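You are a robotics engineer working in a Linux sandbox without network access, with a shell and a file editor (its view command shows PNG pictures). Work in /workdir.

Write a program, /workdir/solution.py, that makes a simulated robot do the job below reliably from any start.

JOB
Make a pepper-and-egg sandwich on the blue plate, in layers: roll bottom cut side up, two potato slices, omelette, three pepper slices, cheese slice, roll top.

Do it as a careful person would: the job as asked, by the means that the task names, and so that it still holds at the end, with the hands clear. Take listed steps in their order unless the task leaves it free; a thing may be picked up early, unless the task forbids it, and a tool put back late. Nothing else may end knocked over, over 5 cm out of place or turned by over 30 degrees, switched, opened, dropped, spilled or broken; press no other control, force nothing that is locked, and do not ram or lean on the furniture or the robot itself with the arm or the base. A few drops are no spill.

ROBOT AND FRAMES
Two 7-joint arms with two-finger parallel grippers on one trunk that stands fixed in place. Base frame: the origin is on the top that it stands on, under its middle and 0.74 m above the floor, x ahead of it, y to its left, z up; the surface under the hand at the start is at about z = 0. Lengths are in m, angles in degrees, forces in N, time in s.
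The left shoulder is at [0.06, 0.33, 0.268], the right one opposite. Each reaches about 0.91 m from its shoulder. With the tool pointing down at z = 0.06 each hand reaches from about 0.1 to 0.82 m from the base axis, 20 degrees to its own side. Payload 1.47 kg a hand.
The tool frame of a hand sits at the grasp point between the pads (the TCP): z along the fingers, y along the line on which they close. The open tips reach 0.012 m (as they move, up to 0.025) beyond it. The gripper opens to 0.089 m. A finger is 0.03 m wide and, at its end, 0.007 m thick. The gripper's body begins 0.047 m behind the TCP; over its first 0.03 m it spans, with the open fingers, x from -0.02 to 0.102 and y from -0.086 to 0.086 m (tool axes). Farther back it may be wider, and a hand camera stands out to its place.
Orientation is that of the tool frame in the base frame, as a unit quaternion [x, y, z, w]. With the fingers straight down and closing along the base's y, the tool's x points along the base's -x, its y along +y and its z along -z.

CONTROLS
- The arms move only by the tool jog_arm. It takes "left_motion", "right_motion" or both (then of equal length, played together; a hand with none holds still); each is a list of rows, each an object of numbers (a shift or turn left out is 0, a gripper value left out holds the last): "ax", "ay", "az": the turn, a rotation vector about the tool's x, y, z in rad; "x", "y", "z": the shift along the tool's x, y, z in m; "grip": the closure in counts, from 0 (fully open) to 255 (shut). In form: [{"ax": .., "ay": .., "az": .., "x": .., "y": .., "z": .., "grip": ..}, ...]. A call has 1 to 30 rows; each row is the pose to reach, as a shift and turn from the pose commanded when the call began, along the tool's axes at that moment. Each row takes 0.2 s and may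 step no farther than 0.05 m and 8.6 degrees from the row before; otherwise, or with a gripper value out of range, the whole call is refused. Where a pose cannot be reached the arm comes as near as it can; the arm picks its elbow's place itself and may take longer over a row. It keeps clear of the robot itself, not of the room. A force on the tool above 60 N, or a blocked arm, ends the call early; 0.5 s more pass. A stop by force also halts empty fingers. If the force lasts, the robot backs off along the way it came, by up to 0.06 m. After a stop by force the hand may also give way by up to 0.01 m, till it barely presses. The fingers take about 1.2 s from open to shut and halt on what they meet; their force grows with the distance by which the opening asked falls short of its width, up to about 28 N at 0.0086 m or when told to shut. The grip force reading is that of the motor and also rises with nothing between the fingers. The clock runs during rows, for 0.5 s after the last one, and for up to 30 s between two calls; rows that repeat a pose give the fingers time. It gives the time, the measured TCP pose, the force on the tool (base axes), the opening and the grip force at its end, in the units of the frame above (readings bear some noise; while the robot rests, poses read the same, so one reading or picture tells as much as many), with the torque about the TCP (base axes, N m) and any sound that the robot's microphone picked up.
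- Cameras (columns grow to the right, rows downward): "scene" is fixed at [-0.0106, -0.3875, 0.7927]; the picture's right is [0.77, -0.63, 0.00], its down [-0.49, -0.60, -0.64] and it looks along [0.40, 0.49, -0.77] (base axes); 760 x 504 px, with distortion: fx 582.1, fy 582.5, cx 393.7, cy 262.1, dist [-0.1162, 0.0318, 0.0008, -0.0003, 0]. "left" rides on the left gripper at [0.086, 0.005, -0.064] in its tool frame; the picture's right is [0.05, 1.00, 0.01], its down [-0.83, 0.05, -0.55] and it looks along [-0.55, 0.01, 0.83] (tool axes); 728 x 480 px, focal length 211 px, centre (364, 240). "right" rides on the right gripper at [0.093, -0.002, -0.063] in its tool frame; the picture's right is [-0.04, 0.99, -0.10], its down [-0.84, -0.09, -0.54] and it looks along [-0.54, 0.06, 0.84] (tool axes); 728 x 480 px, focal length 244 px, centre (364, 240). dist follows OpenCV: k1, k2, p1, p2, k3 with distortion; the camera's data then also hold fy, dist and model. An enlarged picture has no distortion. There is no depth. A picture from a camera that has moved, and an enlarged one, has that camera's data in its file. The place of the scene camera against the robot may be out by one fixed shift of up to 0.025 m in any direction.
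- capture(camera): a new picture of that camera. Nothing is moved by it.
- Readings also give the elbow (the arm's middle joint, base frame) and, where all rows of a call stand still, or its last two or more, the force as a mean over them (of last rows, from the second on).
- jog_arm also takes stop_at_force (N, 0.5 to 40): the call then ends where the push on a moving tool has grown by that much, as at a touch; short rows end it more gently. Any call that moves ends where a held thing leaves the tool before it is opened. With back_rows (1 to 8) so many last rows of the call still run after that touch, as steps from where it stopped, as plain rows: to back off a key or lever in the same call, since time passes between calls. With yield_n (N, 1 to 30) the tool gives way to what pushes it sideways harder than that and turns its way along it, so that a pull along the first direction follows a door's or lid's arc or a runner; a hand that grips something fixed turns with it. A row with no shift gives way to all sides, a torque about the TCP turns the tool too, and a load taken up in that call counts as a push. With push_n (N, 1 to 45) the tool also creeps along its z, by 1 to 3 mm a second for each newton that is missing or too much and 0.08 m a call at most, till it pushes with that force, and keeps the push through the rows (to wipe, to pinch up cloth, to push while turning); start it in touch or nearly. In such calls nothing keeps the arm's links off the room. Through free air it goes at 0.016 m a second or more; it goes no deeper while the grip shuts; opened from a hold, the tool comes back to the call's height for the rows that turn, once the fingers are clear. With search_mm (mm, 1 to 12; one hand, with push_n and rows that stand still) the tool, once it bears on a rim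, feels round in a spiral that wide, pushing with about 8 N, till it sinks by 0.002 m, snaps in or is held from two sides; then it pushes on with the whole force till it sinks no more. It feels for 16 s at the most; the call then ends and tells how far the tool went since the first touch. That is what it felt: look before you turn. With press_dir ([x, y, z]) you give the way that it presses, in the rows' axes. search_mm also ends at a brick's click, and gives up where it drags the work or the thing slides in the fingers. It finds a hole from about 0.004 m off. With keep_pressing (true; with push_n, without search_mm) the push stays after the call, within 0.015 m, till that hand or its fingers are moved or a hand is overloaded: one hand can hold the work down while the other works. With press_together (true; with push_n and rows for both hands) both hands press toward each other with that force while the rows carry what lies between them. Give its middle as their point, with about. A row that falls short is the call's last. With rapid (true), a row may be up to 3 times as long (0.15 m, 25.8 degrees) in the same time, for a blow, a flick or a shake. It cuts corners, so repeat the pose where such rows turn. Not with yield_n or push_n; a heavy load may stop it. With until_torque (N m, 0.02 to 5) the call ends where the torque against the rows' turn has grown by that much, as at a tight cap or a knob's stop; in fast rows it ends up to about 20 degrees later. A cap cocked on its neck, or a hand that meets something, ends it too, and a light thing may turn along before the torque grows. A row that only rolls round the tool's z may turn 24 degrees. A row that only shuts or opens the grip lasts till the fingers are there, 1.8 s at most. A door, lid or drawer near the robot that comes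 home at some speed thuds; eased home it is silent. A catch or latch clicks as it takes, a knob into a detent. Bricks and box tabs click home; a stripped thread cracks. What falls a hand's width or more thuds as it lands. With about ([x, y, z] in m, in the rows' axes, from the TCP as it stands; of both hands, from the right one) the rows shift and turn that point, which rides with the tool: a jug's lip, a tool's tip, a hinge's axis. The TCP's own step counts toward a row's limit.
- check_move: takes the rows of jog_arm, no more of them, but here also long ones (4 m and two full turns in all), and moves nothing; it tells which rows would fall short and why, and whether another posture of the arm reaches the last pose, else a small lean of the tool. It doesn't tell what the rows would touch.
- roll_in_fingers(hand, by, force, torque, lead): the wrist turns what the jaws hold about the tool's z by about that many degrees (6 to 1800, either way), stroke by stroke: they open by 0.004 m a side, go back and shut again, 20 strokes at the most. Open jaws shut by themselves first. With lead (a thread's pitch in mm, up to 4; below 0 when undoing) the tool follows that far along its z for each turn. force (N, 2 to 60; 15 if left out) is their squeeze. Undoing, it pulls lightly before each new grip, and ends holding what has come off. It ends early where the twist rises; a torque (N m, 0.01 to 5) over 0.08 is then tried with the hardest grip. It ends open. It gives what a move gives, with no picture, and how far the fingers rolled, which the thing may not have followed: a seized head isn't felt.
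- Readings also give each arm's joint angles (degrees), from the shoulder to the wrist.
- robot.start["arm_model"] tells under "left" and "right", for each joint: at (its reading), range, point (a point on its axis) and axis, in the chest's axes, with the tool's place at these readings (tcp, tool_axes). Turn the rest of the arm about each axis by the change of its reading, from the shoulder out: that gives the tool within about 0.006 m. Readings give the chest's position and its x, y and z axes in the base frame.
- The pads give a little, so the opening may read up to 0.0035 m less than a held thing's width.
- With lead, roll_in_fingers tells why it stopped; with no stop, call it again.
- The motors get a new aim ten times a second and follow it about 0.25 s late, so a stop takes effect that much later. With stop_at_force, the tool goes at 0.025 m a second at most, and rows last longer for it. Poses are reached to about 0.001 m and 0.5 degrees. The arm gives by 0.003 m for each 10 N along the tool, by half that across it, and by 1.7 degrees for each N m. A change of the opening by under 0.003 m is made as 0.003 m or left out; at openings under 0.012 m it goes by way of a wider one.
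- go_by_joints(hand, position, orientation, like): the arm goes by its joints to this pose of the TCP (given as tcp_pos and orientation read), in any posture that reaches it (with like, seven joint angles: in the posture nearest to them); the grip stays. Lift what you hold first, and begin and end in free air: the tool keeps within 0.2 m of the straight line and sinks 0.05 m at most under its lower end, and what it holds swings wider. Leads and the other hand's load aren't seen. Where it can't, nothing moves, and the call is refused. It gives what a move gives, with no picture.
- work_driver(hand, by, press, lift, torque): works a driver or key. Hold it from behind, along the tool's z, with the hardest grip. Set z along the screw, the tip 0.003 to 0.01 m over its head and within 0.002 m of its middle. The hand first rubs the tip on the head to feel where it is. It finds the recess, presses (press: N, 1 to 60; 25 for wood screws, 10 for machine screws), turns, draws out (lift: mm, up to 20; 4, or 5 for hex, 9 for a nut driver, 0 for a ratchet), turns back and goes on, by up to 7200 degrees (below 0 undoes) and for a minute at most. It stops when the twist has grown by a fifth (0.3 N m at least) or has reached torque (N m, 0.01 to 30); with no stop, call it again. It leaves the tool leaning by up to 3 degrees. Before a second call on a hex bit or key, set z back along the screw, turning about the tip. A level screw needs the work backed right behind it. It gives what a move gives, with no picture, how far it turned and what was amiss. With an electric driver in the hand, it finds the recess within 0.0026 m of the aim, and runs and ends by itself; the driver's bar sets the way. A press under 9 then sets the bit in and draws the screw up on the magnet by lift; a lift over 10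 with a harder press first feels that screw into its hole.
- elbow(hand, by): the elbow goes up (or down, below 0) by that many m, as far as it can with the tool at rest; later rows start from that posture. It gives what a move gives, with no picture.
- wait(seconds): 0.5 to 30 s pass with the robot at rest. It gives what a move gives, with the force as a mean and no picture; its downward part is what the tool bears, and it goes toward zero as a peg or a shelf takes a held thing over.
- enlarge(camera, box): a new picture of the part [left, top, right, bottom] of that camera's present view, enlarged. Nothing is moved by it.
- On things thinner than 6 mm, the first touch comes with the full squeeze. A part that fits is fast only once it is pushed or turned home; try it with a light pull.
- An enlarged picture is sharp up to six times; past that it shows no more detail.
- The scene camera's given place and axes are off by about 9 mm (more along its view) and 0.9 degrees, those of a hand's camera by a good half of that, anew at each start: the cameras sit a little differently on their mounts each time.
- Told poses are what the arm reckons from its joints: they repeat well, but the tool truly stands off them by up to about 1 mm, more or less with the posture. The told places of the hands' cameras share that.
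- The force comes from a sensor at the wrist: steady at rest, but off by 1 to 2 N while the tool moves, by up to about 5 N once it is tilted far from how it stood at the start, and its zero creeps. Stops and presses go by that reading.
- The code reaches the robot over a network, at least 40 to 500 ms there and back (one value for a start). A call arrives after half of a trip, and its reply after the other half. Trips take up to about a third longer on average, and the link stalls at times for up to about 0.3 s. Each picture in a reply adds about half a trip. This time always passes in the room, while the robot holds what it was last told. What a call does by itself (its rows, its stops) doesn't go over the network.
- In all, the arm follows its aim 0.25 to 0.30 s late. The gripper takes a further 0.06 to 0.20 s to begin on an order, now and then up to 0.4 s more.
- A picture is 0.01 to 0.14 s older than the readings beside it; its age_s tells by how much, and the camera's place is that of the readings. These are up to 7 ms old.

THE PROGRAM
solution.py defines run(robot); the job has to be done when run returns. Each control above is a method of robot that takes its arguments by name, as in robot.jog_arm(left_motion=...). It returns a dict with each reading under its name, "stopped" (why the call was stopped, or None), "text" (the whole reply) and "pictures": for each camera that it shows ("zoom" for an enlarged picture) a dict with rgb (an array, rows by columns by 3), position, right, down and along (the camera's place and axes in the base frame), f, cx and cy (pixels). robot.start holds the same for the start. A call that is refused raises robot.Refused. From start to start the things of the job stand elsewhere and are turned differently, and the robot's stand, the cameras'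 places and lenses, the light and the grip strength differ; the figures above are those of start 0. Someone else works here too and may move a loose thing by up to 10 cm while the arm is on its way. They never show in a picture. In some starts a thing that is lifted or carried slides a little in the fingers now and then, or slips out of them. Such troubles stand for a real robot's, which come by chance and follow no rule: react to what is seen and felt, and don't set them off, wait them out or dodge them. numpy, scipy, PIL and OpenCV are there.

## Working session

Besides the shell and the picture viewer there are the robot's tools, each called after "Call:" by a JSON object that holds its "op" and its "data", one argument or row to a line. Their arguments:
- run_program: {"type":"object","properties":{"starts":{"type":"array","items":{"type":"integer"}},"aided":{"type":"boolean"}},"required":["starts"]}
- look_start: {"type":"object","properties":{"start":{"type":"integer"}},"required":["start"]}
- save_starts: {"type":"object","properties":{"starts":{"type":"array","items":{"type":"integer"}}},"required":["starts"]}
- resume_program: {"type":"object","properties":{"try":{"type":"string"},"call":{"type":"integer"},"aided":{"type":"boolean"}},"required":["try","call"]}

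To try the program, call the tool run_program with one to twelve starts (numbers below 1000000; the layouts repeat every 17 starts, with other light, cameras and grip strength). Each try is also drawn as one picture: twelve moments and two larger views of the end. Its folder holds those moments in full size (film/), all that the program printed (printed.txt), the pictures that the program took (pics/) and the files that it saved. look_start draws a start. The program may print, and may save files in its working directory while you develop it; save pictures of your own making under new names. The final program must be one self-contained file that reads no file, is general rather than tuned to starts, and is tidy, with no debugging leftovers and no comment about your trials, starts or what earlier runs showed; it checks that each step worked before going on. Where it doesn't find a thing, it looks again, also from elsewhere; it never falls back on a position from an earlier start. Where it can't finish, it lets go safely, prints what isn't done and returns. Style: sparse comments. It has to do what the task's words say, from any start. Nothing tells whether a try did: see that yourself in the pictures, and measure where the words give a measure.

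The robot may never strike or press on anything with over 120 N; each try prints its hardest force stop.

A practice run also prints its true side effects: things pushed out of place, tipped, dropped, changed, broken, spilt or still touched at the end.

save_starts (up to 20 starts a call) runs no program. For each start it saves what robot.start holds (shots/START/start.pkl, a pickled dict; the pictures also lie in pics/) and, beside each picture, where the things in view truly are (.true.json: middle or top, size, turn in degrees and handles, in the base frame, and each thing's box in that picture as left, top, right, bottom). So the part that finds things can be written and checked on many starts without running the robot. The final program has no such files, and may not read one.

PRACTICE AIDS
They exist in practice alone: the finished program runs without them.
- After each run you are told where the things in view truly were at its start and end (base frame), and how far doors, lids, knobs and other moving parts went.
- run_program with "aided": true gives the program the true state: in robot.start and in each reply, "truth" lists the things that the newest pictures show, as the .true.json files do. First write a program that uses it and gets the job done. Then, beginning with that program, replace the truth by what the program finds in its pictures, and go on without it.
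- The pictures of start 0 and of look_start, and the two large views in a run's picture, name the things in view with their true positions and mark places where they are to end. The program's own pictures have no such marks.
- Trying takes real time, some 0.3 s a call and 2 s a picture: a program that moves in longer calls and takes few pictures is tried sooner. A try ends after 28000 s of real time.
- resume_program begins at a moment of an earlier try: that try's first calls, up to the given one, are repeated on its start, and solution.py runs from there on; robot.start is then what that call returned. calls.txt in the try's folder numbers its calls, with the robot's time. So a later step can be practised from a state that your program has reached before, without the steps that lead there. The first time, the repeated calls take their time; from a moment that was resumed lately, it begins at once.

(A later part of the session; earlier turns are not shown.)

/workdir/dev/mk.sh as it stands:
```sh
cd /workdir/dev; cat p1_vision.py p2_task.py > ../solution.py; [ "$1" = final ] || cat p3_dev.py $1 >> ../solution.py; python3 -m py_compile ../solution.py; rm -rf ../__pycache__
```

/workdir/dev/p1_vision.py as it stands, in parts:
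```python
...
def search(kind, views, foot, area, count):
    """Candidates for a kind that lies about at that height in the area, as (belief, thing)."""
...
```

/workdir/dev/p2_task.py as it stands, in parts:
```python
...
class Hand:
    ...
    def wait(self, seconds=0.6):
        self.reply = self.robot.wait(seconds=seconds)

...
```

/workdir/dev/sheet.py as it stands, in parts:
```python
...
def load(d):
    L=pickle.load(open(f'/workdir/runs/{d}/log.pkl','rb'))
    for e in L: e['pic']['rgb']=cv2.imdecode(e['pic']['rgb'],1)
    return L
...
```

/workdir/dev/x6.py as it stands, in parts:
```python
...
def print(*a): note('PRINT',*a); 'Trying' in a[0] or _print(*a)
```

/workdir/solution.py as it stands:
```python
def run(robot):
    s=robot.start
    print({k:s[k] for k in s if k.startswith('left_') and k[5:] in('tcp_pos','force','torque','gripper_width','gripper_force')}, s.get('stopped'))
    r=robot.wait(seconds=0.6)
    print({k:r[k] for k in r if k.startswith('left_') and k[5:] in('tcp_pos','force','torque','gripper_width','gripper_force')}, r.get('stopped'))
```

```bash
cd /workdir; cat dev/pinches.py; python3 dev/pinches.py 2>&1 | tail -40; sed -n 1,140p dev/p1_vision.py; bash dev/mk.sh
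```

```text
import sys,glob,re
for d in sorted(glob.glob('/workdir/runs/'+sys.argv[1])):
    kind=None; seq=[]; out={}
    for l in open(d+'/notes.txt'):
        m=re.search(r'confirm .*\] ([a-z ]+) \[',l)
        if m: kind=m[1]; seq=[]
        if 'STOP' in l: seq.append('STOP')
        m=re.search(r'close .* w([\d.]+)/([\d.]+) g([\d.]+)',l)
        if m: seq.append(tuple(map(float,m.groups())))
        m=re.search(r'pinch ([\d.]+)',l)
        if m:
            w=float(m[1]); out.setdefault(kind,[]).append(' '.join(s if s=='STOP' else f'{w-s[0]:.1f}+{s[0]-s[1]:.1f}:{s[2]}' for s in seq))
    print(d.split('start')[-1],'; '.join(f"{k.replace('roll ','')[:3]} {' | '.join(v)}" for k,v in out.items() if re.search(sys.argv[2],k)))
Traceback (most recent call last):
  File "/workdir/dev/pinches.py", line 2, in <module>
    for d in sorted(glob.glob('/workdir/runs/'+sys.argv[1])):
                                               ~~~~~~~~^^^
IndexError: list index out of range
"""Builds a pepper-and-egg sandwich on the blue plate, guided by the hand cameras and by touch."""
from collections import Counter
from copy import copy
from dataclasses import dataclass, replace

import cv2
import numpy as np
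from scipy import fft, ndimage
from scipy.spatial.transform import Rotation

MM = 0.001
UP = np.array([0.0, 0.0, 1.0])
DOWNWARD = np.diag([-1.0, 1.0, -1.0])
OPEN = 0.0887


def turn(degrees, axis="z"):
    return Rotation.from_euler(axis, degrees, degrees=True).as_matrix()


def spin(vector):
    return Rotation.from_rotvec(vector).as_matrix()


def slant(rot):
    return np.degrees(np.arccos(min(abs(rot[2, 2]), 1.0)))


def wrap(degrees, period=180):
    return (degrees + period / 2) % period - period / 2


def tip_reach(opening):
    """How far the finger tips stand beyond the TCP; they swing on 55 mm links."""
    return np.sqrt(0.055 ** 2 - (opening / 2 - 0.009) ** 2) - 0.0297


# ---------------------------------------------------------------- things

@dataclass(frozen=True)
class Kind:
    name: str
    size: tuple                        # usual length, width and height
    squareness: float                  # exponent of the outline, a superellipse
    rings: tuple                       # (share of the height, share of the outline) of what shows as its edge
    tint: tuple                        # usual redness and yellowness, then their spreads
    rough: float = 1.2 * MM            # how far the true outline strays from the model
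    contrast: tuple = (0.7, 1.5, 1.0)  # what brightness, redness and yellowness count for at its edge
    vary: float = 0.04                 # by what share its size may differ
    bare: float = 50                   # the percentage of its face that is free of glare and of other things


DOME = tuple((h, (1 - h ** 2.4) ** (1 / 2.4)) for h in (0, 0.25, 0.45, 0.62, 0.76, 0.87, 0.95, 0.99))
FACE, SLAB = ((1, 1),), ((0, 1), (1, 1))
PILLOW = ((0.25, 1), (0.9, 1), (1, 0.95))
BOTTOM = Kind("roll bottom", (0.160, 0.058, 0.017), 3.0, FACE, (0.15, 0.32, 0.08, 0.12))
POTATO = Kind("potato slice", (0.061, 0.043, 0.011), 2.0, ((0.97, 0.97),), (0.24, 0.58, 0.10, 0.17), 1.5 * MM)
OMELETTE = Kind("omelette", (0.139, 0.056, 0.015), 5.0, PILLOW, (0.2, 0.85, 0.11, 0.25), 2.5 * MM)
PEPPER = Kind("pepper slice", (0.063, 0.019, 0.009), 4.0, PILLOW, (1.25, 0.75, 0.25, 0.35), 1.5 * MM, (0, 1, 0),
              bare=10)
CHEESE = Kind("cheese slice", (0.125, 0.050, 0.005), 40.0, ((0.9, 1),), (0.32, 0.85, 0.12, 0.35))
LID = Kind("roll top", (0.160, 0.058, 0.027), 3.0, DOME, (0.39, 0.65, 0.10, 0.2), 1.5 * MM)
PLATE = Kind("blue plate", (0.228, 0.139, 0.017), 2.0, ((0.72, 1), (0.84, 1)), (-0.22, -0.36, 0.15, 0.15),
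             contrast=(0.1, 1, 1), bare=20)
GRIDDLE = Kind("griddle", (0.252, 0.234, 0.013), 14.0, ((0.9, 1),), (0.05, 0.05, 0.15, 0.15), 3 * MM,
               vary=0.09, bare=20)


@dataclass(eq=False)
class Thing:
    kind: Kind
    pos: np.ndarray
    rot: np.ndarray
    size: np.ndarray

    @property
    def yaw(self):
        return np.degrees(np.arctan2(self.rot[1, 0], self.rot[0, 0]))

    @property
    def tilt(self):
        return slant(self.rot)

    @property
    def top(self):
        return self.pos[2] + self.size[2] / 2

    @property
    def foot(self):
        return self.pos[2] - self.size[2] / 2

    @property
    def peak(self):
        return self.pos[2] + np.abs(self.rot[2]) @ self.size / 2

    def ring(self):
        angle = np.linspace(0, 2 * np.pi, 48, endpoint=False)
        circle = np.c_[np.cos(angle), np.sin(angle)]
        return circle / np.linalg.norm(circle, self.kind.squareness, axis=1, keepdims=True) * self.size[:2] / 2

    def corners(self, rings=None):
        ring = self.ring()
        return np.vstack([np.c_[ring * share, np.full(len(ring), (height - 0.5) * self.size[2])]
                          for height, share in rings or self.kind.rings])

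    def to_base(self, points):
        return points @ self.rot.T + self.pos

    def distance(self, points):
        """How far the points lie outside the footprint; below 0 inside."""
        hull = cv2.convexHull((self.to_base(self.corners(SLAB))[:, :2] / MM).astype(np.float32))
        return np.array([-cv2.pointPolygonTest(hull, (x / MM, y / MM), True) * MM for x, y, *_ in points])

    def unrolled(self):
        """The same thing rolled about its length till it lies flat or stands on edge."""
        along, across = self.rot[:, 0], turn(self.yaw)[:, 1]
        order = [0, 1, 2] if abs(self.rot[:, 1] @ across) > 0.57 else [0, 2, 1]
        return replace(self, rot=np.c_[along, across, np.cross(along, across)], size=self.size[order])

    def covers(self, point):
        return self.distance([point])[0] < 0


def lying(kind, pos, yaw, size=None):
    return Thing(kind, np.array(pos, float), turn(yaw), np.array(kind.size if size is None else size))


# ---------------------------------------------------------------- seeing

@dataclass(eq=False)
class Mount:
    """Place and axes of a hand's camera in its tool frame."""
    pos: np.ndarray
    rot: np.ndarray


class View:
    """A picture from a hand's camera, with a mask of what the gripper leaves free."""

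    def __init__(self, picture, mount, tool_pos, tool_rot, opening):
```

Call:
{"op": "run_program", "data": {
  "starts": [73421],
  "aided": true
}}

```text
start 73421: the program ran to its end; ended at 458 s after 246 calls; force stops 0; side effects: none; picture: runs/037_start73421/film.png
truly, at the start (base frame, m): roll bottom middle [0.471, 0.027, 0.011], turned -93.0 degrees; potato slice middle [0.421, -0.306, 0.012], turned 12.0 degrees; potato slice middle [0.504, -0.287, 0.012], turned -14.0 degrees; omelette middle [0.327, -0.256, 0.014], turned -88.0 degrees; roasted pepper slice middle [0.369, -0.179, 0.011], turned -43.0 degrees; roasted pepper slice middle [0.432, -0.179, 0.011], turned -68.0 degrees; roasted pepper slice middle [0.475, -0.165, 0.011], turned 138.0 degrees; cheese slice middle [0.232, 0.188, 0.027], turned 111.0 degrees; roll top middle [0.316, 0.263, 0.016], turned -35.0 degrees; blue oval plate middle [0.34, -0.004, 0.011], turned -79.0 degrees; black griddle middle [0.397, -0.254, 0.009], turned 101.0 degrees; cheddar block middle [0.228, 0.187, 0.013], turned -84.0 degrees; beech cutting board middle [0.38, -0.036, -0.003], turned -82.0 degrees
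truly, at the end (base frame, m): roll bottom middle [0.34, -0.005, 0.016], turned -79.0 degrees; potato slice middle [0.348, -0.041, 0.029], turned -77.0 degrees; omelette middle [0.341, -0.006, 0.042], turned -79.0 degrees; roasted pepper slice middle [0.335, 0.031, 0.054], turned 12.0 degrees; roasted pepper slice middle [0.348, -0.039, 0.054], turned 12.0 degrees; roasted pepper slice middle [0.341, -0.004, 0.054], turned -168.0 degrees; roll top middle [0.341, -0.006, 0.077], turned -79.0 degrees; blue oval plate middle [0.34, -0.004, 0.011], turned -79.0 degrees; black griddle middle [0.397, -0.254, 0.009], turned 101.0 degrees; cheddar block middle [0.228, 0.187, 0.013], turned -84.0 degrees; beech cutting board middle [0.38, -0.036, -0.003], turned -82.0 degrees
```

```bash
cd /workdir; tail -32 runs/037_start73421/notes.txt | cut -c1-200; for r in 02[5-9] 03[0-247]; do python3 dev/pinches.py "$r*" 'top|bottom' 2>/dev/null; done
```

```text
  feel False left [-0.1 0.3 -0.0] t381.8 [231.7 187.7 47.1] w64.7/64.6 g0.0 Fz0.1
  #37 confirm b0.85 v1.0 d[-2.6 0.0 0.7] cheese slice [232.7 185.0 27.4] y111 t0 s[127.8 51.5] ERR [0.7 -3.0 0.4] y-0 t0
    close t383.7 [231.8 187.7 47.3] w49.9/47.5 g5.0 Fz0.5
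  pinch 47.5 True t383.7 [231.8 187.7 47.3] w49.9/47.5 g5.0 Fz0.5 right [ 50  31  23 110 -18  43 -27]
  carry [-0.3 -0.2 0.3] t385.8 [231.5 187.5 101.9] w49.9/47.5 g5.4 Fz-0.4
  carry [0.4 -0.9 -1.7] t389.0 [340.6 -6.6 100.2] w49.9/47.5 g5.7 Fz-0.4
  #38 is_gone b0.96 v0.6 d[0.6 -0.2 0.6] blue plate [339.8 -4.0 12.7] y101 t1 s[229.2 141.3] ERR [-0.2 -0.0 1.7] y-0 t1
  carry [-1.0 0.1 0.1] t390.6 [339.2 -5.6 92.3] w49.9/47.5 g5.2 Fz-0.3
  feel True left [0.8 0.4 4.8] t393.7 [341.0 -5.3 81.0] w49.9/47.5 g5.5 Fz0.5
  #39 check b0.79 v1.0 d[-0.3 0.0 0.5] cheese slice [341.1 -5.9 63.1] y101 t0 s[124.5 50.6] ERR [0.1 -0.9 2.1] y-1 t0
GRIP left (0, 0) merit 12.0 gaps 14.0 lean -0
  #40 confirm b0.71 v1.0 d[-0.1 0.7 0.2] roll top [316.0 262.8 17.3] y145 t1 s[161.4 58.5] ERR [0.0 -0.2 1.3] y0 t1
  feel True left [0.6 0.1 2.8] t420.9 [316.6 262.9 21.3] w71.9/72.0 g0.9 Fz1.3
  #41 confirm b0.81 v1.0 d[0.8 0.0 0.6] roll top [315.3 263.2 17.9] y145 t1 s[162.4 58.7] ERR [-0.7 0.2 1.9] y0 t1
    close t424.7 [316.4 262.7 27.4] w46.1/44.6 g4.4 Fz3.5
  pinch 44.6 True t424.7 [316.4 262.7 27.4] w46.1/44.6 g4.4 Fz3.5 left [-12 -13  32 170  16  21 -29]
  carry [0.3 -0.3 -0.6] t427.4 [316.7 262.4 107.6] w46.1/44.6 g4.0 Fz-0.2
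  carry [-1.1 0.1 0.6] t431.2 [339.3 -6.1 108.2] w46.1/44.6 g3.9 Fz-0.1
  #42 is_gone b0.97 v0.6 d[0.2 -0.7 0.4] blue plate [340.3 -4.3 12.5] y101 t1 s[229.3 141.1] ERR [0.3 -0.3 1.5] y-0 t1
  carry [0.1 0.9 -0.8] t432.8 [340.5 -5.3 97.5] w46.1/44.6 g4.4 Fz0.3
  feel True left [0.2 -1.0 6.2] t435.6 [340.6 -7.2 88.5] w46.1/44.6 g3.6 Fz0.8
  #43 check b0.80 v1.0 d[-0.5 0.0 0.5] roll top [340.7 -7.3 79.7] y101 t0 s[159.4 58.1] ERR [-0.3 -1.3 2.7] y0 t0
END
   S roll bottom [340.3 -5.9 17.1] y101 t1 s[161.1 59.3] ERR [0.3 -0.9 1.1] y0 t1
   S potato slice [333.2 28.3 30.9] y99 t0 s[60.1 43.8] ERR [-0.8 -1.7 1.9] y-3 t0
   S potato slice [347.4 -43.0 31.4] y102 t0 s[60.3 43.4] ERR [-0.6 -2.0 2.4] y-1 t0
   S omelette [340.2 -5.9 44.2] y101 t0 s[140.6 56.8] ERR [-0.8 0.1 2.2] y0 t0
   S pepper slice [334.3 30.1 55.3] y-168 t1 s[68.5 21.0] ERR [-0.7 -0.9 1.3] y-0 t1
   S pepper slice [340.5 -4.6 55.6] y-169 t0 s[69.1 21.4] ERR [-0.5 -0.6 1.6] y-1 t0
   S pepper slice [347.5 -39.2 55.3] y-169 t0 s[67.6 21.0] ERR [-0.5 -0.2 1.3] y-1 t0
   S cheese slice [341.1 -5.9 63.1] y101 t0 s[124.5 50.6] ERR [-0.9 -0.9 2.1] y-1 t0
   S roll top [340.7 -7.3 79.7] y101 t0 s[159.4 58.1] ERR [-0.3 -1.3 2.7] y0 t0
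11 bot -2.5+2.5:8.2; top -2.6+2.6:8.4
24 bot -3.0+3.0:7.9 -3.0+2.1:6.8; top -2.9+2.9:7.4 -3.2+2.4:6.8
9 bot -3.7+3.7:7.9 -4.8+3.2:6.1; top -3.4+3.4:6.8 -3.8+2.5:6.7
34 bot -3.7+3.7:7.4 -4.6+3.0:6.1; top -2.4+2.4:5.8 | -0.6+0.6:0.1 3.0+0.5:0.7 | 0.0+0.0:0.1 3.6+-0.1:0.4
35 bot -2.9+2.9:9.1 -3.3+2.5:9.5 | -2.1+2.1:8.1; top -2.3+2.3:9.4 | -2.5+2.5:8.8
37 bot -3.3+3.3:7.1 -3.7+2.5:6.6 | -2.3+2.3:6.0
40 bot -4.3+4.3:11.8 -5.9+3.7:7.3; top -4.0+4.0:10.2 -4.8+2.9:8.3 | -4.0+4.0:10.6 -5.3+3.4:8.4
44 bot -4.2+4.2:10.1 -5.5+3.4:7.0; top -2.9+2.9:7.7 -2.9+2.1:8.3 | -3.4+3.4:9.1 -3.9+2.6:7.1
48 bot -2.4+2.4:6.7 | -2.7+2.7:5.9
36 bot -3.2+3.2:9.0 -3.8+2.7:7.2 | -2.6+2.6:6.4
38 bot -4.2+4.2:9.6 -5.8+3.7:7.1
39 bot -2.5+2.5:6.6; top -1.7+1.7:6.2 | -1.8+1.8:4.9
42 bot -3.1+3.1:9.1 -3.8+2.8:8.4
46 bot -4.2+4.2:9.9 -5.7+3.6:7.3 | -4.3+4.3:9.3 -5.4+3.2:6.1
49 bot -3.0+3.0:6.6 -3.4+2.5:6.1; top -2.5+2.5:5.8 | -2.3+2.3:5.8
41 bot -2.8+2.8:4.4 | -2.6+2.6:4.6; top -1.9+1.9:4.1 | -0.2+0.2:0.0 4.1+-0.6:0.1 | -2.5+2.5:5.2
43 bot -2.7+2.7:7.8 | -2.6+2.6:7.2
45 bot -2.5+2.5:5.1 | -2.4+2.4:4.9; top -1.8+1.8:3.9
47 bot -2.1+2.1:4.9 | -2.3+2.3:4.5; top -1.2+1.2:6.3 | -1.6+1.6:3.6
50 bot -2.4+2.4:6.0
59 bot -2.6+2.6:6.3
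60 bot -4.1+4.1:11.3 -5.2+3.2:7.9; top -3.4+3.4:10.6 -4.2+2.9:8.4
61 bot -3.1+3.1:5.2 -3.1+2.1:5.5; top -1.9+1.9:5.3
62 bot -2.2+2.2:6.6; top -2.3+2.3:5.9
63 bot -3.3+3.3:10.1 -3.9+2.7:7.9; top -3.3+3.3:9.6 -4.1+2.9:7.6
64 bot -2.5+2.5:7.7; top -2.8+2.8:7.2 -2.8+2.1:7.5
65 bot -3.0+3.0:7.5 -3.4+2.5:7.5; top -2.3+2.3:8.2
66 bot -2.0+2.0:5.6; top -1.8+1.8:4.9
67 bot -3.8+3.8:13.8 -5.2+3.5:10.3; top -4.0+4.0:12.4 -5.0+3.1:9.3
68 bot -4.3+4.3:8.9 -5.3+3.1:7.0; top -3.0+3.0:7.4 -3.7+2.8:6.4
43 bot -2.7+2.7:8.2
50 bot -2.9+2.9:5.8 -2.9+2.1:6.6
59 bot -2.6+2.6:6.6
62 bot -2.8+2.8:6.7
66 bot -2.0+2.0:6.1
59 bot -2.6+2.6:6.5
62 bot -2.7+2.7:6.4
63 bot -3.3+3.3:10.0 -4.4+3.2:7.9
66 bot -2.0+2.0:6.7
60 bot -4.0+4.0:10.4 -5.5+3.6:7.5 | -3.5+3.5:10.4 -4.6+3.2:8.2 | -3.9+3.9:10.6 -5.0+3.2:8.3 | -3.7+3.7:10.5 -5.2+3.6:7.5; top -3.4+3.4:10.6 -4.2+2.9:8.3 | -3.8+3.8:9.2 -4.2+2.5:8.2 | -3.1+3.1:10.2 -3.9+2.9:8.9 | -3.7+3.7:10.6 -4.4+2.8:7.7 | -3.5+3.5:10.9 -4.3+2.9:8.3
61 bot -3.1+3.1:5.4 -3.1+2.1:5.0 | -2.3+2.3:5.4 | -2.6+2.6:5.3; top -1.8+1.8:4.8 | -2.4+2.4:4.5 | -1.9+1.9:5.0 | -2.0+2.0:4.8 | -1.8+1.8:4.3
65 bot -2.4+2.4:8.4 | -2.4+2.4:8.1 | -2.8+2.8:9.2
67 bot -3.9+3.9:13.7 -5.6+3.8:10.4 | -4.1+4.1:12.6 -5.4+3.4:9.6 | -4.5+4.5:14.2 -5.6+3.2:10.8; top -4.0+4.0:12.9 -5.0+3.1:10.1 | -3.4+3.4:13.4 -4.8+3.5:9.8 | -3.9+3.9:12.4 -4.6+2.8:10.6 | -3.7+3.7:13.9 -5.1+3.5:10.5 | -3.9+3.9:12.1 -5.3+3.5:9.4
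68 bot -3.8+3.8:8.9 -5.1+3.4:7.2 | -4.3+4.3:9.8 -5.0+2.8:6.4 | -4.1+4.1:9.3 -5.1+3.1:7.2; top -2.8+2.8:6.5 | -2.9+2.9:8.1 -3.3+2.5:7.5 | -3.3+3.3:9.4 -3.9+2.7:8.0 | -3.2+3.2:9.4 -3.9+2.8:8.1 | -3.2+3.2:8.3 -3.9+2.8:7.7
64 bot -2.5+2.5:7.7; top -2.7+2.7:7.3 | -2.3+2.3:6.1
65 bot -2.5+2.5:9.4 | -2.6+2.6:8.6; top -2.3+2.3:8.0 | -2.4+2.4:8.4
73421 bot -1.8+1.8:4.1; top -1.5+1.5:4.4
```

```bash
cd /workdir; cat > dev/gaps.py <<'E'
import sys,glob,re,pickle,os,json
import numpy as np
TN={'pepper slice':'roasted pepper slice'}
rows=[]
for d in sorted(glob.glob('/workdir/runs/*')):
    n=int(os.path.basename(d)[:3])
    if n<int(sys.argv[1]) or not os.path.exists(d+'/notes.txt'): continue
    st=int(d.split('start')[-1])
    truth={}
    try:
        for e in pickle.load(open(d+'/log.pkl','rb'))[:8]:
            for t in e['truth']: truth[t['name']]=t['size']
    except Exception as ex: pass
    if not truth:
        for f in glob.glob(f'/workdir/shots/{st}/pics/*.true.json')+glob.glob(f'/workdir/shots/{st}/*.true.json'):
            j=json.load(open(f))
            for t in (j if isinstance(j,list) else j.get('things',[])):
                if 'size' in t: truth[t['name']]=t['size']
    kind=None; seq=[]; seen=set(); sizes=[]; feel=None
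    for l in open(d+'/notes.txt'):
        if l.startswith('GRIP'): sizes=[]; g=l.split(); lean=g[-1]; ang=g[2]
        m=re.search(r'confirm .*\] ([a-z ]+) \[.*s\[([\d.]+) ([\d.]+)\]',l)
        if m: kind=m[1]; seq=[]; sizes.append((float(m[2]),float(m[3])))
        m=re.search(r'close .* w([\d.]+)/([\d.]+) g([\d.]+)',l)
        if m: seq.append(tuple(map(float,m.groups())))
        m=re.search(r'pinch ([\d.]+) True.* (left|right) ',l)
        if m and seq:
            rows.append(dict(run=n,start=st,kind=kind,first=kind not in seen,hand=m[2],asked=float(m[1]),w=seq[0][0],f=seq[0][2],seq=seq,sizes=sizes,true=truth.get(TN.get(kind,kind)),lean=lean,ang=ang)); seen.add(kind)
pickle.dump(rows,open('/workdir/dev/gaps.pkl','wb'))
for r in rows:
    if re.search(sys.argv[2],r['kind']) and r['first']:
        print(r['run'],r['start'],r['kind'][-6:],r['hand'][0],r['lean'],'asked',r['asked'],'w',r['w'],'gap %.1f'%(r['w']-r['asked']),'f',r['f'],'end',r['seq'][-1][0],'seen',r['sizes'],'true',None if r['true'] is None else np.round(np.array(r['true'])*1000,1))
E
python3 dev/gaps.py 25 roll | cut -c1-170; ls shots | tr '\n' ' '
```

```text
25 11 bottom l -0 asked 44.8 w 47.3 gap 2.5 f 8.2 end 47.3 seen [(161.5, 59.1), (161.6, 58.9)] true [160.  58.  17.]
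25 11 ll top l -0 asked 43.8 w 46.4 gap 2.6 f 8.4 end 46.4 seen [(160.5, 57.6), (161.9, 57.7)] true [160.  58.  27.]
25 24 bottom l -0 asked 44.9 w 47.9 gap 3.0 f 7.9 end 47.9 seen [(161.0, 59.0), (161.1, 59.0)] true [160.  58.  17.]
25 24 ll top r -0 asked 44.0 w 46.9 gap 2.9 f 7.4 end 47.2 seen [(159.1, 57.7), (159.9, 57.7)] true [160.  58.  27.]
25 9 bottom l -0 asked 45.1 w 48.8 gap 3.7 f 7.9 end 49.9 seen [(161.8, 59.2), (162.0, 59.5)] true [160.  58.  17.]
25 9 ll top l -0 asked 44.6 w 48.0 gap 3.4 f 6.8 end 48.4 seen [(161.5, 58.3), (162.5, 58.5)] true [160.  58.  27.]
26 34 bottom l -0 asked 43.8 w 47.5 gap 3.7 f 7.4 end 48.4 seen [(158.8, 58.1), (158.8, 57.9)] true [160.  58.  17.]
26 34 ll top l -20 asked 44.0 w 46.4 gap 2.4 f 5.8 end 46.4 seen [(157.6, 57.3), (157.4, 57.6)] true [160.  58.  27.]
26 35 bottom l -0 asked 44.0 w 46.9 gap 2.9 f 9.1 end 47.3 seen [(160.1, 58.3), (160.4, 58.4)] true [160.  58.  17.]
26 35 ll top r -0 asked 43.6 w 45.9 gap 2.3 f 9.4 end 45.9 seen [(158.8, 57.2), (159.5, 57.0)] true [160.  58.  27.]
26 37 bottom l -0 asked 44.3 w 47.6 gap 3.3 f 7.1 end 48.0 seen [(160.4, 58.6), (161.0, 58.8)] true [160.  58.  17.]
26 40 bottom r -0 asked 44.5 w 48.8 gap 4.3 f 11.8 end 50.4 seen [(159.9, 58.7), (159.8, 58.4)] true [160.  58.  17.]
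26 40 ll top l -0 asked 44.0 w 48.0 gap 4.0 f 10.2 end 48.8 seen [(159.6, 57.7), (160.7, 57.9)] true [160.  58.  27.]
26 44 bottom l -0 asked 43.8 w 48.0 gap 4.2 f 10.1 end 49.3 seen [(157.5, 57.8), (157.5, 57.6)] true [160.  58.  17.]
26 44 ll top l -0 asked 43.8 w 46.7 gap 2.9 f 7.7 end 46.7 seen [(158.6, 57.2), (158.9, 57.1)] true [160.  58.  27.]
26 48 bottom l -0 asked 44.5 w 46.9 gap 2.4 f 6.7 end 46.9 seen [(160.7, 58.7), (160.9, 58.5)] true [160.  58.  17.]
27 36 bottom l -0 asked 44.3 w 47.5 gap 3.2 f 9.0 end 48.1 seen [(158.7, 58.3), (159.1, 58.2)] true [160.  58.  17.]
27 38 bottom l -0 asked 44.1 w 48.3 gap 4.2 f 9.6 end 49.9 seen [(160.5, 58.5), (160.4, 58.4)] true [160.  58.  17.]
27 39 bottom l -0 asked 44.7 w 47.2 gap 2.5 f 6.6 end 47.2 seen [(161.6, 58.9), (161.8, 59.0)] true [160.  58.  17.]
27 39 ll top l -0 asked 43.9 w 45.6 gap 1.7 f 6.2 end 45.6 seen [(160.1, 57.5), (160.9, 57.9)] true [160.  58.  27.]
27 42 bottom r -0 asked 45.4 w 48.5 gap 3.1 f 9.1 end 49.2 seen [(161.3, 59.4), (161.6, 59.6)] true [160.  58.  17.]
27 46 bottom l -0 asked 44.2 w 48.4 gap 4.2 f 9.9 end 49.9 seen [(160.9, 58.7), (160.8, 58.7)] true [160.  58.  17.]
27 49 bottom l -0 asked 44.2 w 47.2 gap 3.0 f 6.6 end 47.6 seen [(159.5, 58.2), (159.7, 58.2)] true [160.  58.  17.]
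27 49 ll top l -0 asked 43.9 w 46.4 gap 2.5 f 5.8 end 46.4 seen [(158.1, 57.3), (157.9, 57.2)] true [160.  58.  27.]
28 41 bottom l -0 asked 44.4 w 47.2 gap 2.8 f 4.4 end 47.2 seen [(160.1, 58.5), (160.3, 58.6)] true [160.  58.  17.]
28 41 ll top r -0 asked 44.0 w 45.9 gap 1.9 f 4.1 end 45.9 seen [(158.9, 57.6), (159.3, 57.6)] true [160.  58.  27.]
28 43 bottom l -0 asked 44.8 w 47.5 gap 2.7 f 7.8 end 47.5 seen [(161.2, 59.2), (161.5, 59.3)] true [160.  58.  17.]
28 45 bottom l -0 asked 43.9 w 46.4 gap 2.5 f 5.1 end 46.4 seen [(159.7, 58.2), (159.8, 58.1)] true [160.  58.  17.]
28 45 ll top l -0 asked 43.8 w 45.6 gap 1.8 f 3.9 end 45.6 seen [(159.4, 57.5), (160.4, 57.6)] true [160.  58.  27.]
28 47 bottom l -0 asked 45.2 w 47.3 gap 2.1 f 4.9 end 47.3 seen [(163.2, 59.7), (163.8, 60.2)] true [160.  58.  17.]
28 47 ll top l -0 asked 44.0 w 45.2 gap 1.2 f 6.3 end 45.2 seen [(161.0, 57.8), (161.9, 58.2)] true [160.  58.  27.]
28 50 bottom l -0 asked 43.9 w 46.3 gap 2.4 f 6.0 end 46.3 seen [(158.8, 58.0), (158.4, 57.4)] true [160.  58.  17.]
28 59 bottom r -0 asked 44.7 w 47.3 gap 2.6 f 6.3 end 47.3 seen [(159.5, 58.6), (159.3, 58.5)] true [160.  58.  17.]
29 60 bottom l -0 asked 44.3 w 48.4 gap 4.1 f 11.3 end 49.5 seen [(159.7, 58.4), (160.0, 58.4)] true [160.  58.  17.]
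29 60 ll top l -0 asked 43.8 w 47.2 gap 3.4 f 10.6 end 48.0 seen [(159.4, 57.4), (160.9, 57.5)] true [160.  58.  27.]
29 61 bottom l -0 asked 44.6 w 47.7 gap 3.1 f 5.2 end 47.7 seen [(160.1, 58.9), (159.8, 58.7)] true [160.  58.  17.]
29 61 ll top l -0 asked 44.1 w 46.0 gap 1.9 f 5.3 end 46.0 seen [(159.7, 57.6), (159.8, 57.6)] true [160.  58.  27.]
29 62 bottom l -0 asked 44.5 w 46.7 gap 2.2 f 6.6 end 46.7 seen [(161.2, 58.8), (161.3, 58.8)] true [160.  58.  17.]
29 62 ll top l -0 asked 43.8 w 46.1 gap 2.3 f 5.9 end 46.1 seen [(160.0, 57.5), (160.9, 57.6)] true [160.  58.  27.]
29 63 bottom l -0 asked 44.0 w 47.3 gap 3.3 f 10.1 end 47.9 seen [(159.5, 58.2), (159.7, 58.0)] true [160.  58.  17.]
29 63 ll top l -0 asked 43.2 w 46.5 gap 3.3 f 9.6 end 47.3 seen [(155.8, 56.6), (157.0, 56.6)] true [160.  58.  27.]
29 64 bottom l -0 asked 43.5 w 46.0 gap 2.5 f 7.7 end 46.0 seen [(157.3, 57.5), (157.0, 57.1)] true [160.  58.  17.]
29 64 ll top l -0 asked 43.6 w 46.4 gap 2.8 f 7.2 end 46.4 seen [(158.2, 57.1), (158.6, 57.2)] true [160.  58.  27.]
29 65 bottom l -0 asked 43.8 w 46.8 gap 3.0 f 7.5 end 47.2 seen [(158.9, 58.0), (158.8, 57.8)] true [160.  58.  17.]
29 65 ll top l -0 asked 43.3 w 45.6 gap 2.3 f 8.2 end 45.6 seen [(158.0, 57.0), (158.2, 56.6)] true [160.  58.  27.]
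29 66 bottom l -0 asked 44.4 w 46.4 gap 2.0 f 5.6 end 46.4 seen [(160.9, 58.7), (160.8, 58.7)] true [160.  58.  17.]
29 66 ll top l -0 asked 44.2 w 46.0 gap 1.8 f 4.9 end 46.0 seen [(159.0, 57.9), (159.5, 57.7)] true [160.  58.  27.]
29 67 bottom l -0 asked 44.1 w 47.9 gap 3.8 f 13.8 end 49.3 seen [(158.8, 58.0), (159.3, 58.0)] true [160.  58.  17.]
29 67 ll top l -0 asked 43.3 w 47.3 gap 4.0 f 12.4 end 48.3 seen [(155.8, 56.7), (155.8, 56.4)] true [160.  58.  27.]
29 68 bottom l -0 asked 44.2 w 48.5 gap 4.3 f 8.9 end 49.5 seen [(159.9, 58.5), (159.6, 58.5)] true [160.  58.  17.]
29 68 ll top l -20 asked 44.2 w 47.2 gap 3.0 f 7.4 end 47.9 seen [(157.6, 57.4), (158.5, 57.9)] true [160.  58.  27.]
30 43 bottom l -0 asked 44.8 w 47.5 gap 2.7 f 8.2 end 47.5 seen [(161.3, 59.1), (161.5, 59.2)] true [160.  58.  17.]
30 50 bottom l -0 asked 43.9 w 46.8 gap 2.9 f 5.8 end 46.8 seen [(158.3, 57.9), (158.6, 57.6)] true [160.  58.  17.]
30 59 bottom r -0 asked 44.7 w 47.3 gap 2.6 f 6.6 end 47.3 seen [(159.9, 58.6), (160.1, 58.7)] true [160.  58.  17.]
30 62 bottom l -0 asked 44.5 w 47.3 gap 2.8 f 6.7 end 47.3 seen [(161.1, 58.8), (161.5, 58.9)] true [160.  58.  17.]
30 66 bottom l -0 asked 44.4 w 46.4 gap 2.0 f 6.1 end 46.4 seen [(160.8, 58.7), (160.9, 58.8)] true [160.  58.  17.]
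31 59 bottom r -0 asked 44.7 w 47.3 gap 2.6 f 6.5 end 47.3 seen [(159.4, 58.6), (159.4, 58.5)] true [160.  58.  17.]
31 62 bottom l -0 asked 44.6 w 47.3 gap 2.7 f 6.4 end 47.3 seen [(161.4, 58.8), (161.7, 58.9)] true [160.  58.  17.]
31 63 bottom l -0 asked 44.0 w 47.3 gap 3.3 f 10.0 end 48.4 seen [(159.8, 58.3), (160.0, 58.1)] true [160.  58.  17.]
31 66 bottom l -0 asked 44.4 w 46.4 gap 2.0 f 6.7 end 46.4 seen [(160.7, 58.7), (160.7, 58.7)] true [160.  58.  17.]
32 60 bottom l -0 asked 44.4 w 48.4 gap 4.0 f 10.4 end 49.9 seen [(159.9, 58.5), (159.9, 58.4)] true [160.  58.  17.]
32 60 ll top l -0 asked 43.8 w 47.2 gap 3.4 f 10.6 end 48.0 seen [(159.0, 57.4), (160.1, 57.6)] true [160.  58.  27.]
32 61 bottom l -0 asked 44.6 w 47.7 gap 3.1 f 5.4 end 47.7 seen [(159.7, 58.8), (159.6, 58.7)] true [160.  58.  17.]
32 61 ll top l -0 asked 44.2 w 46.0 gap 1.8 f 4.8 end 46.0 seen [(159.5, 57.7), (160.0, 57.7)] true [160.  58.  27.]
32 65 bottom l -0 asked 43.7 w 46.1 gap 2.4 f 8.4 end 46.1 seen [(158.4, 57.9), (158.2, 57.6)] true [160.  58.  17.]
32 67 bottom l -0 asked 44.0 w 47.9 gap 3.9 f 13.7 end 49.6 seen [(158.5, 58.0), (159.0, 57.9)] true [160.  58.  17.]
32 67 ll top l -0 asked 43.3 w 47.3 gap 4.0 f 12.9 end 48.3 seen [(155.7, 56.6), (155.5, 56.4)] true [160.  58.  27.]
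32 68 bottom l -0 asked 44.1 w 47.9 gap 3.8 f 8.9 end 49.2 seen [(159.4, 58.4), (159.6, 58.4)] true [160.  58.  17.]
32 68 ll top l -20 asked 44.4 w 47.2 gap 2.8 f 6.5 end 47.2 seen [(158.7, 57.6), (159.2, 58.1)] true [160.  58.  27.]
34 64 bottom l -0 asked 43.5 w 46.0 gap 2.5 f 7.7 end 46.0 seen [(157.3, 57.5), (157.5, 57.5)] true [160.  58.  17.]
34 64 ll top l -0 asked 43.7 w 46.4 gap 2.7 f 7.3 end 46.4 seen [(159.0, 57.3), (158.9, 57.2)] true [160.  58.  27.]
34 65 bottom l -0 asked 43.8 w 46.3 gap 2.5 f 9.4 end 46.3 seen [(158.4, 57.9), (158.8, 57.8)] true [160.  58.  17.]
34 65 ll top l -0 asked 43.3 w 45.6 gap 2.3 f 8.0 end 45.6 seen [(157.6, 56.9), (157.8, 56.6)] true [160.  58.  27.]
37 73421 bottom l -0 asked 44.9 w 46.7 gap 1.8 f 4.1 end 46.7 seen [(162.3, 59.3), (162.4, 59.5)] true [160.  58.  17.]
37 73421 ll top l -0 asked 44.6 w 46.1 gap 1.5 f 4.4 end 46.1 seen [(161.4, 58.5), (162.4, 58.7)] true [160.  58.  27.]
0 1 10 11 12 13 14 15 16 17 18 19 2 3 4 5 6 7 8 9 
```

```bash
cd /workdir; python3 dev/gaps.py 15 XXX; python3 - <<'E'
import pickle,numpy as np
from collections import defaultdict
R=pickle.load(open('dev/gaps.pkl','rb'))
D=defaultdict(lambda:defaultdict(list))
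for r in R:
    if r['ang']=='(0,' and (r['first'] or r['kind'] in('potato slice','pepper slice')): D[r['start']][r['kind']].append((r['w'],r['sizes'][0][1],r['f'],r['w']-r['asked'],r['hand']))
K=['roll bottom','roll top','potato slice','omelette','pepper slice','cheese slice']
M=np.array([[np.median([x[0] for x in D[s][k]]) if D[s][k] else np.nan for k in K] for s in D])
S=np.array([[np.median([x[1] for x in D[s][k]]) if D[s][k] else np.nan for k in K] for s in D])
import numpy.ma as ma
np.set_printoptions(precision=2,suppress=True,linewidth=150)
print(len(M)); print('held',np.nanmean(M,0),np.nanstd(M,0),np.nanmin(M,0),np.nanmax(M,0))
print('seen',np.nanmean(S,0),np.nanstd(S,0))
print('seen-held',np.nanmean(S-M,0),np.nanstd(S-M,0),np.nanmin(S-M,0),np.nanmax(S-M,0))
print(ma.corrcoef(ma.masked_invalid(M).T))
print([float(ma.corrcoef(ma.masked_invalid(np.c_[M[:,i],S[:,i]]).T)[0,1].round(2)) for i in range(6)])
d=M[:,1]-M[:,0]; print(np.sort(d[~np.isnan(d)]),np.nanmean(d),np.nanstd(d))
for k in K:
    g=np.array([r['w']-r['asked'] for r in R if r['kind']==k and r['run']>=25]); f=np.array([r['f'] for r in R if r['kind']==k and r['run']>=25])
    print(k,len(g),g.mean().round(2),g.std().round(2),np.sort(g)[:5],np.sort(g)[-3:],np.sort(f)[-3:])
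E
```

```text
48
held [48.07 47.04 43.11 54.73 18.56 49.73] [2.1  1.87 1.34 0.72 0.74 0.2 ] [46.  45.2 40.7 52.8 17.2 49.5] [54.5 52.6 45.6 56.  20.1 50.2]
seen [58.55 57.51 43.42 56.05 19.56 49.91] [0.47 0.46 1.55 0.88 0.86 0.53]
seen-held [10.48 10.48  0.31  1.32  1.    0.18] [2.17 2.01 0.82 0.69 0.46 0.6 ] [ 3.5  4.1 -1.5 -0.6  0.1 -1.5] [12.7 12.6  2.3  2.8  2.   1.4]
[[1.0000000000000002 0.9571872817021528 0.022014968457283964 0.05369329799936294 -0.2663169240109287 -0.08293873158761329]
 [0.9571872817021528 1.0 0.12263533115880987 0.10092322930358781 -0.24734020130524176 0.003451091371519801]
 [0.022014968457283964 0.12263533115880987 1.0000000000000002 -0.23082971452793283 0.048578221732789396 -0.02972877610764899]
 [0.05369329799936294 0.10092322930358781 -0.23082971452793283 1.0 -0.02448166560039677 0.29215474369120537]
 [-0.2663169240109287 -0.24734020130524176 0.048578221732789396 -0.02448166560039677 1.0 0.17274455561381716]
 [-0.08293873158761329 0.003451091371519801 -0.02972877610764899 0.29215474369120537 0.17274455561381716 1.0]]
[-0.04, -0.2, 0.85, 0.65, 0.84, -0.19]
[-2.1  -1.8  -1.8  -1.8  -1.7  -1.7  -1.6  -1.6  -1.6  -1.3  -1.3  -1.2  -1.2  -1.1  -1.   -1.   -1.   -1.   -0.9  -0.85 -0.85 -0.8  -0.8  -0.8
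 -0.8  -0.8  -0.8  -0.8  -0.7  -0.7  -0.6  -0.6  -0.5  -0.4  -0.3  -0.2   0.4   0.6 ] -0.9736842105263154 0.5741970185106167
roll bottom 68 3.03 0.73 [1.8 2.  2.  2.  2.1] [4.3 4.3 4.5] [13.7 13.8 14.2]
roll top 53 2.74 0.77 [1.2 1.5 1.6 1.7 1.8] [4. 4. 4.] [12.9 13.4 13.9]
potato slice 132 3.38 1.03 [0.1 1.  1.5 1.8 1.8] [5.8 5.8 5.9] [16.7 17.9 18.5]
omelette 68 2.56 0.8 [-1.4  1.2  1.4  1.6  1.6] [3.8 4.  4.9] [12.5 12.7 13.5]
pepper slice 214 2.23 6.1 [-42.7 -42.6 -40.7 -40.7  -0.2] [4.6 4.6 4.8] [15.2 16.2 19.9]
cheese slice 60 2.65 0.73 [0.3 0.6 0.8 1.6 1.7] [3.7 3.7 4.2] [13.1 13.3 13.5]
```

```bash
cd /workdir; python3 dev/gaps.py 1 XXX; python3 - <<'E'
import pickle,numpy as np
R=pickle.load(open('dev/gaps.pkl','rb'))
for r in R:
    if 'roll' in r['kind'] and r['run']<25 and r['first']: print(r['run'],r['start'],r['kind'][5:8],r['sizes'][0][1],' '.join(f'{a}>{w}:{f}' for w,a,f in r['seq']))
print()
for r in R:
    if r['run']>=25 and r['w']-r['asked']<1.3: print(r['run'],r['start'],r['kind'],r['first'],r['ang'],r['sizes'][0],' '.join(f'{a}>{w}:{f}' for w,a,f in r['seq']))
E
ls dev; ls runs | head -40 | tr '\n' ' '
```

```text
18 0 bot 58.5 52.7>54.2:2.5 49.6>52.1:6.3
18 0 top 57.2 52.3>52.4:1.6 43.8>47.7:7.3 45.4>48.0:6.9
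18 10 bot 59.4 54.0>54.3:0.7 45.5>46.3:4.6 42.4>44.5:5.5
18 10 top 58.2 52.6>53.3:0.9 44.1>45.2:1.9 41.0>42.9:3.9
18 14 bot 57.5 52.6>54.0:1.7 49.1>51.2:5.4
18 14 top 56.5 51.4>52.4:2.0 47.3>49.6:4.8
18 2 bot 58.5 53.4>54.5:1.9 48.6>50.4:5.9
18 3 bot 58.2 53.2>53.7:2.2 48.0>48.8:2.1 44.9>46.9:4.3
18 3 top 57.3 52.1>52.4:0.7 43.6>45.5:5.0
18 6 bot 58.4 53.4>54.2:1.5 45.5>48.4:5.7
18 6 top 57.3 52.5>52.6:0.9 44.0>46.0:7.3
22 10 bot 59.4 45.2>47.3:4.3
22 10 top 58.1 44.5>46.3:4.3
22 3 bot 58.3 44.1>46.4:5.5
22 3 top 57.3 43.8>46.0:5.4
23 18 bot 59.2 44.8>47.6:7.0
23 18 top 58.1 44.1>46.8:6.5
23 19 bot 58.7 44.5>47.3:7.3 45.2>47.6:6.6
23 19 top 57.5 43.9>45.6:7.0
23 21 bot 58.5 44.0>46.9:5.5 44.8>47.2:5.7
23 21 top 58.4 44.8>47.5:5.2
23 22 bot 58.2 44.3>49.3:9.4 47.2>50.8:6.6
23 22 top 57.0 43.4>47.5:9.6 45.4>49.0:6.9
23 24 bot 58.9 44.8>47.9:7.1 45.8>47.9:7.0
23 24 top 57.6 43.9>47.2:7.4 45.1>47.5:6.4
23 25 bot 59.0 45.1>48.5:8.1 46.4>49.2:7.3
23 25 top 58.0 44.2>46.7:9.0
23 26 bot 58.5 44.5>47.3:7.4 45.2>47.6:6.6
23 26 top 57.7 44.0>45.6:6.6
23 28 bot 58.5 44.2>46.2:5.6
23 28 top 57.6 43.9>45.9:5.0
23 29 bot 58.7 44.3>46.0:3.5
23 29 top 57.9 44.3>45.5:3.3
23 30 bot 57.8 43.8>46.8:5.3 44.7>46.8:5.8
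23 30 top 57.6 44.0>46.4:5.7
23 32 bot 58.4 44.3>46.2:4.9
23 32 top 57.1 43.6>45.2:4.4
23 33 bot 58.2 44.2>46.7:6.4
23 33 top 57.4 43.7>45.9:6.1
24 19 bot 58.3 44.2>46.5:8.5
24 19 top 57.6 44.0>46.5:6.4
24 22 bot 58.2 44.2>49.3:9.5 47.2>50.8:6.5
24 22 top 57.0 43.5>47.5:9.3 45.4>49.0:7.2
24 24 bot 59.1 44.8>47.9:6.9 45.8>47.9:7.5
24 24 top 57.7 44.0>47.2:7.0 45.1>47.2:7.0
24 30 bot 58.5 44.2>46.8:5.8
24 30 top 57.7 44.1>46.8:5.4

26 48 cheese slice False (0, (123.9, 47.9) 43.9>44.5:1.3
26 48 cheese slice False (0, (125.7, 50.5) 46.6>46.9:1.8
27 39 potato slice False (90, (60.7, 41.5) 56.6>57.6:0.6
27 49 potato slice False (90, (63.7, 48.2) 61.5>61.6:0.1 58.0>58.1:17.8
28 43 pepper slice False (90, (66.2, 18.6) 60.2>60.0:0.4 56.7>57.5:1.5
28 47 roll top True (0, (161.0, 57.8) 44.0>45.2:6.3
28 50 pepper slice False (0, (65.6, 17.7) 13.8>14.4:2.2
aided1.py
base.py
common.py
ed.py
ev.sh
final_033.txt
gaps.pkl
gaps.py
h.png
layers.py
lst.py
mk.sh
multi.py
n.sh
o.png
o2.png
old_p2.txt
p1_v23.txt
p1_v29.txt
p1_vision.py
p2_task.py
p2_v23.txt
p2_v29.txt
p3_dev.py
pinches.py
sc0.png
sc12.png
sc18.png
sc6.png
sheet.py
show.py
slides.py
stats.py
surveyonly.py
t1.py
t10.py
t2.py
t3.py
t4.py
t5.py
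t6.py
t7.py
t8.py
t9.py
widths.py
x1.py
x2.py
x3.py
x4.py
x5.py
x6.py
x7.py
002_start7 003_start0 004_start0 004_start10 004_start9 005_start14 006_start1 006_start10 006_start13 006_start14 006_start15 006_start16 006_start17 006_start3 006_start4 006_start6 006_start8 006_start9 007_start0 007_start10 007_start14 008_start10 009_start10 010_start10 011_start10 012_start10 013_start10 014_start10 015_start14 016_start0 017_start0 018_start0 018_start10 018_start14 018_start2 018_start3 018_start6 019_start10 020_start10 021_start0 Traceback (most recent call last):
  File "<stdin>", line 7, in <module>
IndexError: list index out of range
```

```bash
cd /workdir; python3 - <<'E'
import pickle,numpy as np
R=pickle.load(open('dev/gaps.pkl','rb'))
for k in ['potato slice','omelette','pepper slice','cheese slice']:
  for lo in (23,29):
    q=[r for r in R if r['kind']==k and r['run']>=lo and r['sizes'] and r['w']>r['asked']-1]
    q.sort(key=lambda r:r['w']-r['asked'])
    g=np.array([r['w']-r['asked'] for r in q])
    print(k,lo,len(q),'%.2f %.2f'%(g.mean(),g.std()),' '.join(f"{r['run']}/{r['start']}{'' if r['first'] else '*'}{r['ang'][1:-1] if r['ang']!='(0,' else ''}:{r['w']-r['asked']:.1f}" for r in q[:7]),'| top',' '.join(f"{r['w']-r['asked']:.1f}:{r['f']}" for r in q[-3:]))
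E
grep -n '' runs/029_start67/calls.txt | sed -n 38,62p | awk '{printf "%s %s %s; ",$1,$2,$4}'; grep -m2 -n 'close' runs/029_start67/notes.txt
cat > solution.py <<'E'
def run(robot):
    for w in (38.5,):
        r=robot.jog_arm(left_motion=[{'grip':255*(1-w/88.7)}]*3)
        print(w,r['left_gripper_width'],r['left_gripper_force'],r['left_force'],r['stopped'])
        r=robot.wait(seconds=3); print(r['left_gripper_width'],r['left_gripper_force'])
    robot.jog_arm(left_motion=[{'grip':40}]*3)
E
```

```text
potato slice 23 164 3.34 0.97 27/49*90:0.1 27/39*90:1.0 28/47:1.5 25/9:1.8 32/65*:1.8 25/9*:1.9 28/47*-55:1.9 | top 5.8:16.7 5.8:16.1 5.9:16.5
potato slice 29 74 3.15 0.85 32/65*:1.8 34/65*:1.9 32/65*:2.0 29/64:2.1 32/60*:2.1 31/66:2.2 31/66*:2.2 | top 4.8:13.3 5.0:16.3 5.5:16.5
omelette 23 84 2.69 0.69 29/62:1.2 31/62:1.4 28/47:1.6 30/43:1.6 32/61:1.6 28/41*:1.7 23/28:1.8 | top 4.5:16.3 4.6:14.8 4.9:13.5
omelette 29 37 2.47 0.48 29/62:1.2 31/62:1.4 30/43:1.6 32/61:1.6 29/61:2.1 32/68*:2.1 34/65:2.1 | top 3.0:6.9 3.1:8.0 3.3:9.7
pepper slice 23 259 3.05 0.66 28/43*90:-0.2 28/50*:0.6 25/990:1.3 25/24*90:1.5 30/66*90:1.9 29/62*:2.0 30/62*:2.0 | top 4.6:0.0 4.8:15.2 4.9:14.3
pepper slice 29 131 3.04 0.57 30/66*90:1.9 29/62*:2.0 30/62*:2.0 31/62*:2.0 34/64:2.0 34/64*:2.1 31/62*:2.2 | top 4.2:12.6 4.4:12.2 4.8:15.2
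cheese slice 23 81 2.75 0.73 26/48*:0.3 26/48*:0.6 32/65*:0.8 28/47*:1.6 27/49*:1.7 28/47*:1.8 28/47*:1.8 | top 4.3:9.8 4.4:9.8 4.4:9.8
cheese slice 29 37 2.76 0.57 32/65*:0.8 32/61*:1.9 32/68*:2.1 32/60*:2.2 32/60*:2.2 32/61*:2.2 32/61*:2.2 | top 3.5:10.4 3.6:12.7 3.7:13.1
38:38 86.8 jog_arm; 39:39 90.2 jog_arm; 40:40 91.2 jog_arm; 41:41 91.3 capture; 42:42 93.7 jog_arm; 43:43 95.5 jog_arm; 44:44 97.8 jog_arm; 45:45 102.8 jog_arm; 46:46 107.6 jog_arm; 47:47 107.7 capture; 48:48 110.2 jog_arm; 49:49 112.6 jog_arm; 50:50 113.6 jog_arm; 51:51 115.2 jog_arm; 52:52 117.5 jog_arm; 53:53 119.1 jog_arm; 54:54 119.2 capture; 55:55 120.8 jog_arm; 56:56 121.7 elbow; 57:57 126.7 jog_arm; 58:58 126.8 check_move; 59:59 131.3 jog_arm; 60:60 132.9 jog_arm; 61:61 133.0 capture; 62:62 134.9 jog_arm; 17:    close t93.7 [553.2 144.6 28.3] w47.9/44.1 g13.8 Fz3.0
18:    close t95.5 [553.1 144.6 28.0] w49.3/45.8 g10.3 Fz2.9
```

Call:
{"op": "resume_program", "data": {
  "try": "035_start73421",
  "call": 249
}}

```text
start 73421: the program ran to its end; ended at 466 s after 3 calls; force stops 0; side effects: sub roll top broken; the hand isn't clear of sub roll top; picture: runs/038_start73421/film.png
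truly, at the start (base frame, m): roll bottom middle [0.471, 0.027, 0.011], turned -93.0 degrees; potato slice middle [0.421, -0.306, 0.012], turned 12.0 degrees; potato slice middle [0.504, -0.287, 0.012], turned -14.0 degrees; omelette middle [0.327, -0.256, 0.014], turned -88.0 degrees; roasted pepper slice middle [0.369, -0.179, 0.011], turned -43.0 degrees; roasted pepper slice middle [0.432, -0.179, 0.011], turned -68.0 degrees; roasted pepper slice middle [0.475, -0.165, 0.011], turned 138.0 degrees; cheese slice middle [0.232, 0.188, 0.027], turned 111.0 degrees; roll top middle [0.316, 0.263, 0.016], turned -35.0 degrees; blue oval plate middle [0.34, -0.004, 0.011], turned -79.0 degrees; black griddle middle [0.397, -0.254, 0.009], turned 101.0 degrees; cheddar block middle [0.228, 0.187, 0.013], turned -84.0 degrees; beech cutting board middle [0.38, -0.036, -0.003], turned -82.0 degrees
truly, at the end (base frame, m): roll bottom middle [0.34, -0.004, 0.016], turned -79.0 degrees; potato slice middle [0.346, -0.042, 0.029], turned -78.0 degrees; omelette middle [0.341, -0.005, 0.042], turned -80.0 degrees; roasted pepper slice middle [0.346, -0.04, 0.054], turned 11.0 degrees; roasted pepper slice middle [0.341, -0.003, 0.054], turned 11.0 degrees; roasted pepper slice middle [0.334, 0.032, 0.054], turned -170.0 degrees; cheese slice middle [0.34, -0.004, 0.061], turned 98.0 degrees; roll top middle [0.316, 0.263, 0.016], turned -35.0 degrees; blue oval plate middle [0.34, -0.004, 0.011], turned -79.0 degrees; cheddar block middle [0.228, 0.187, 0.013], turned -84.0 degrees; napkin middle [0.196, -0.581, 0.008], its own corners [[0.242, -0.548, -0.009], [0.296, -0.619, -0.009], [0.199, -0.649, -0.009], [0.104, -0.463, -0.009]], 33% lying open; beech cutting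 board middle [0.38, -0.036, -0.003], turned -82.0 degrees; black griddle middle [0.397, -0.254, 0.009], turned 101.0 degrees
38.5 0.0403 5.6 [-0.3, 0.4, 4.1] None
0.0403 6.1
```

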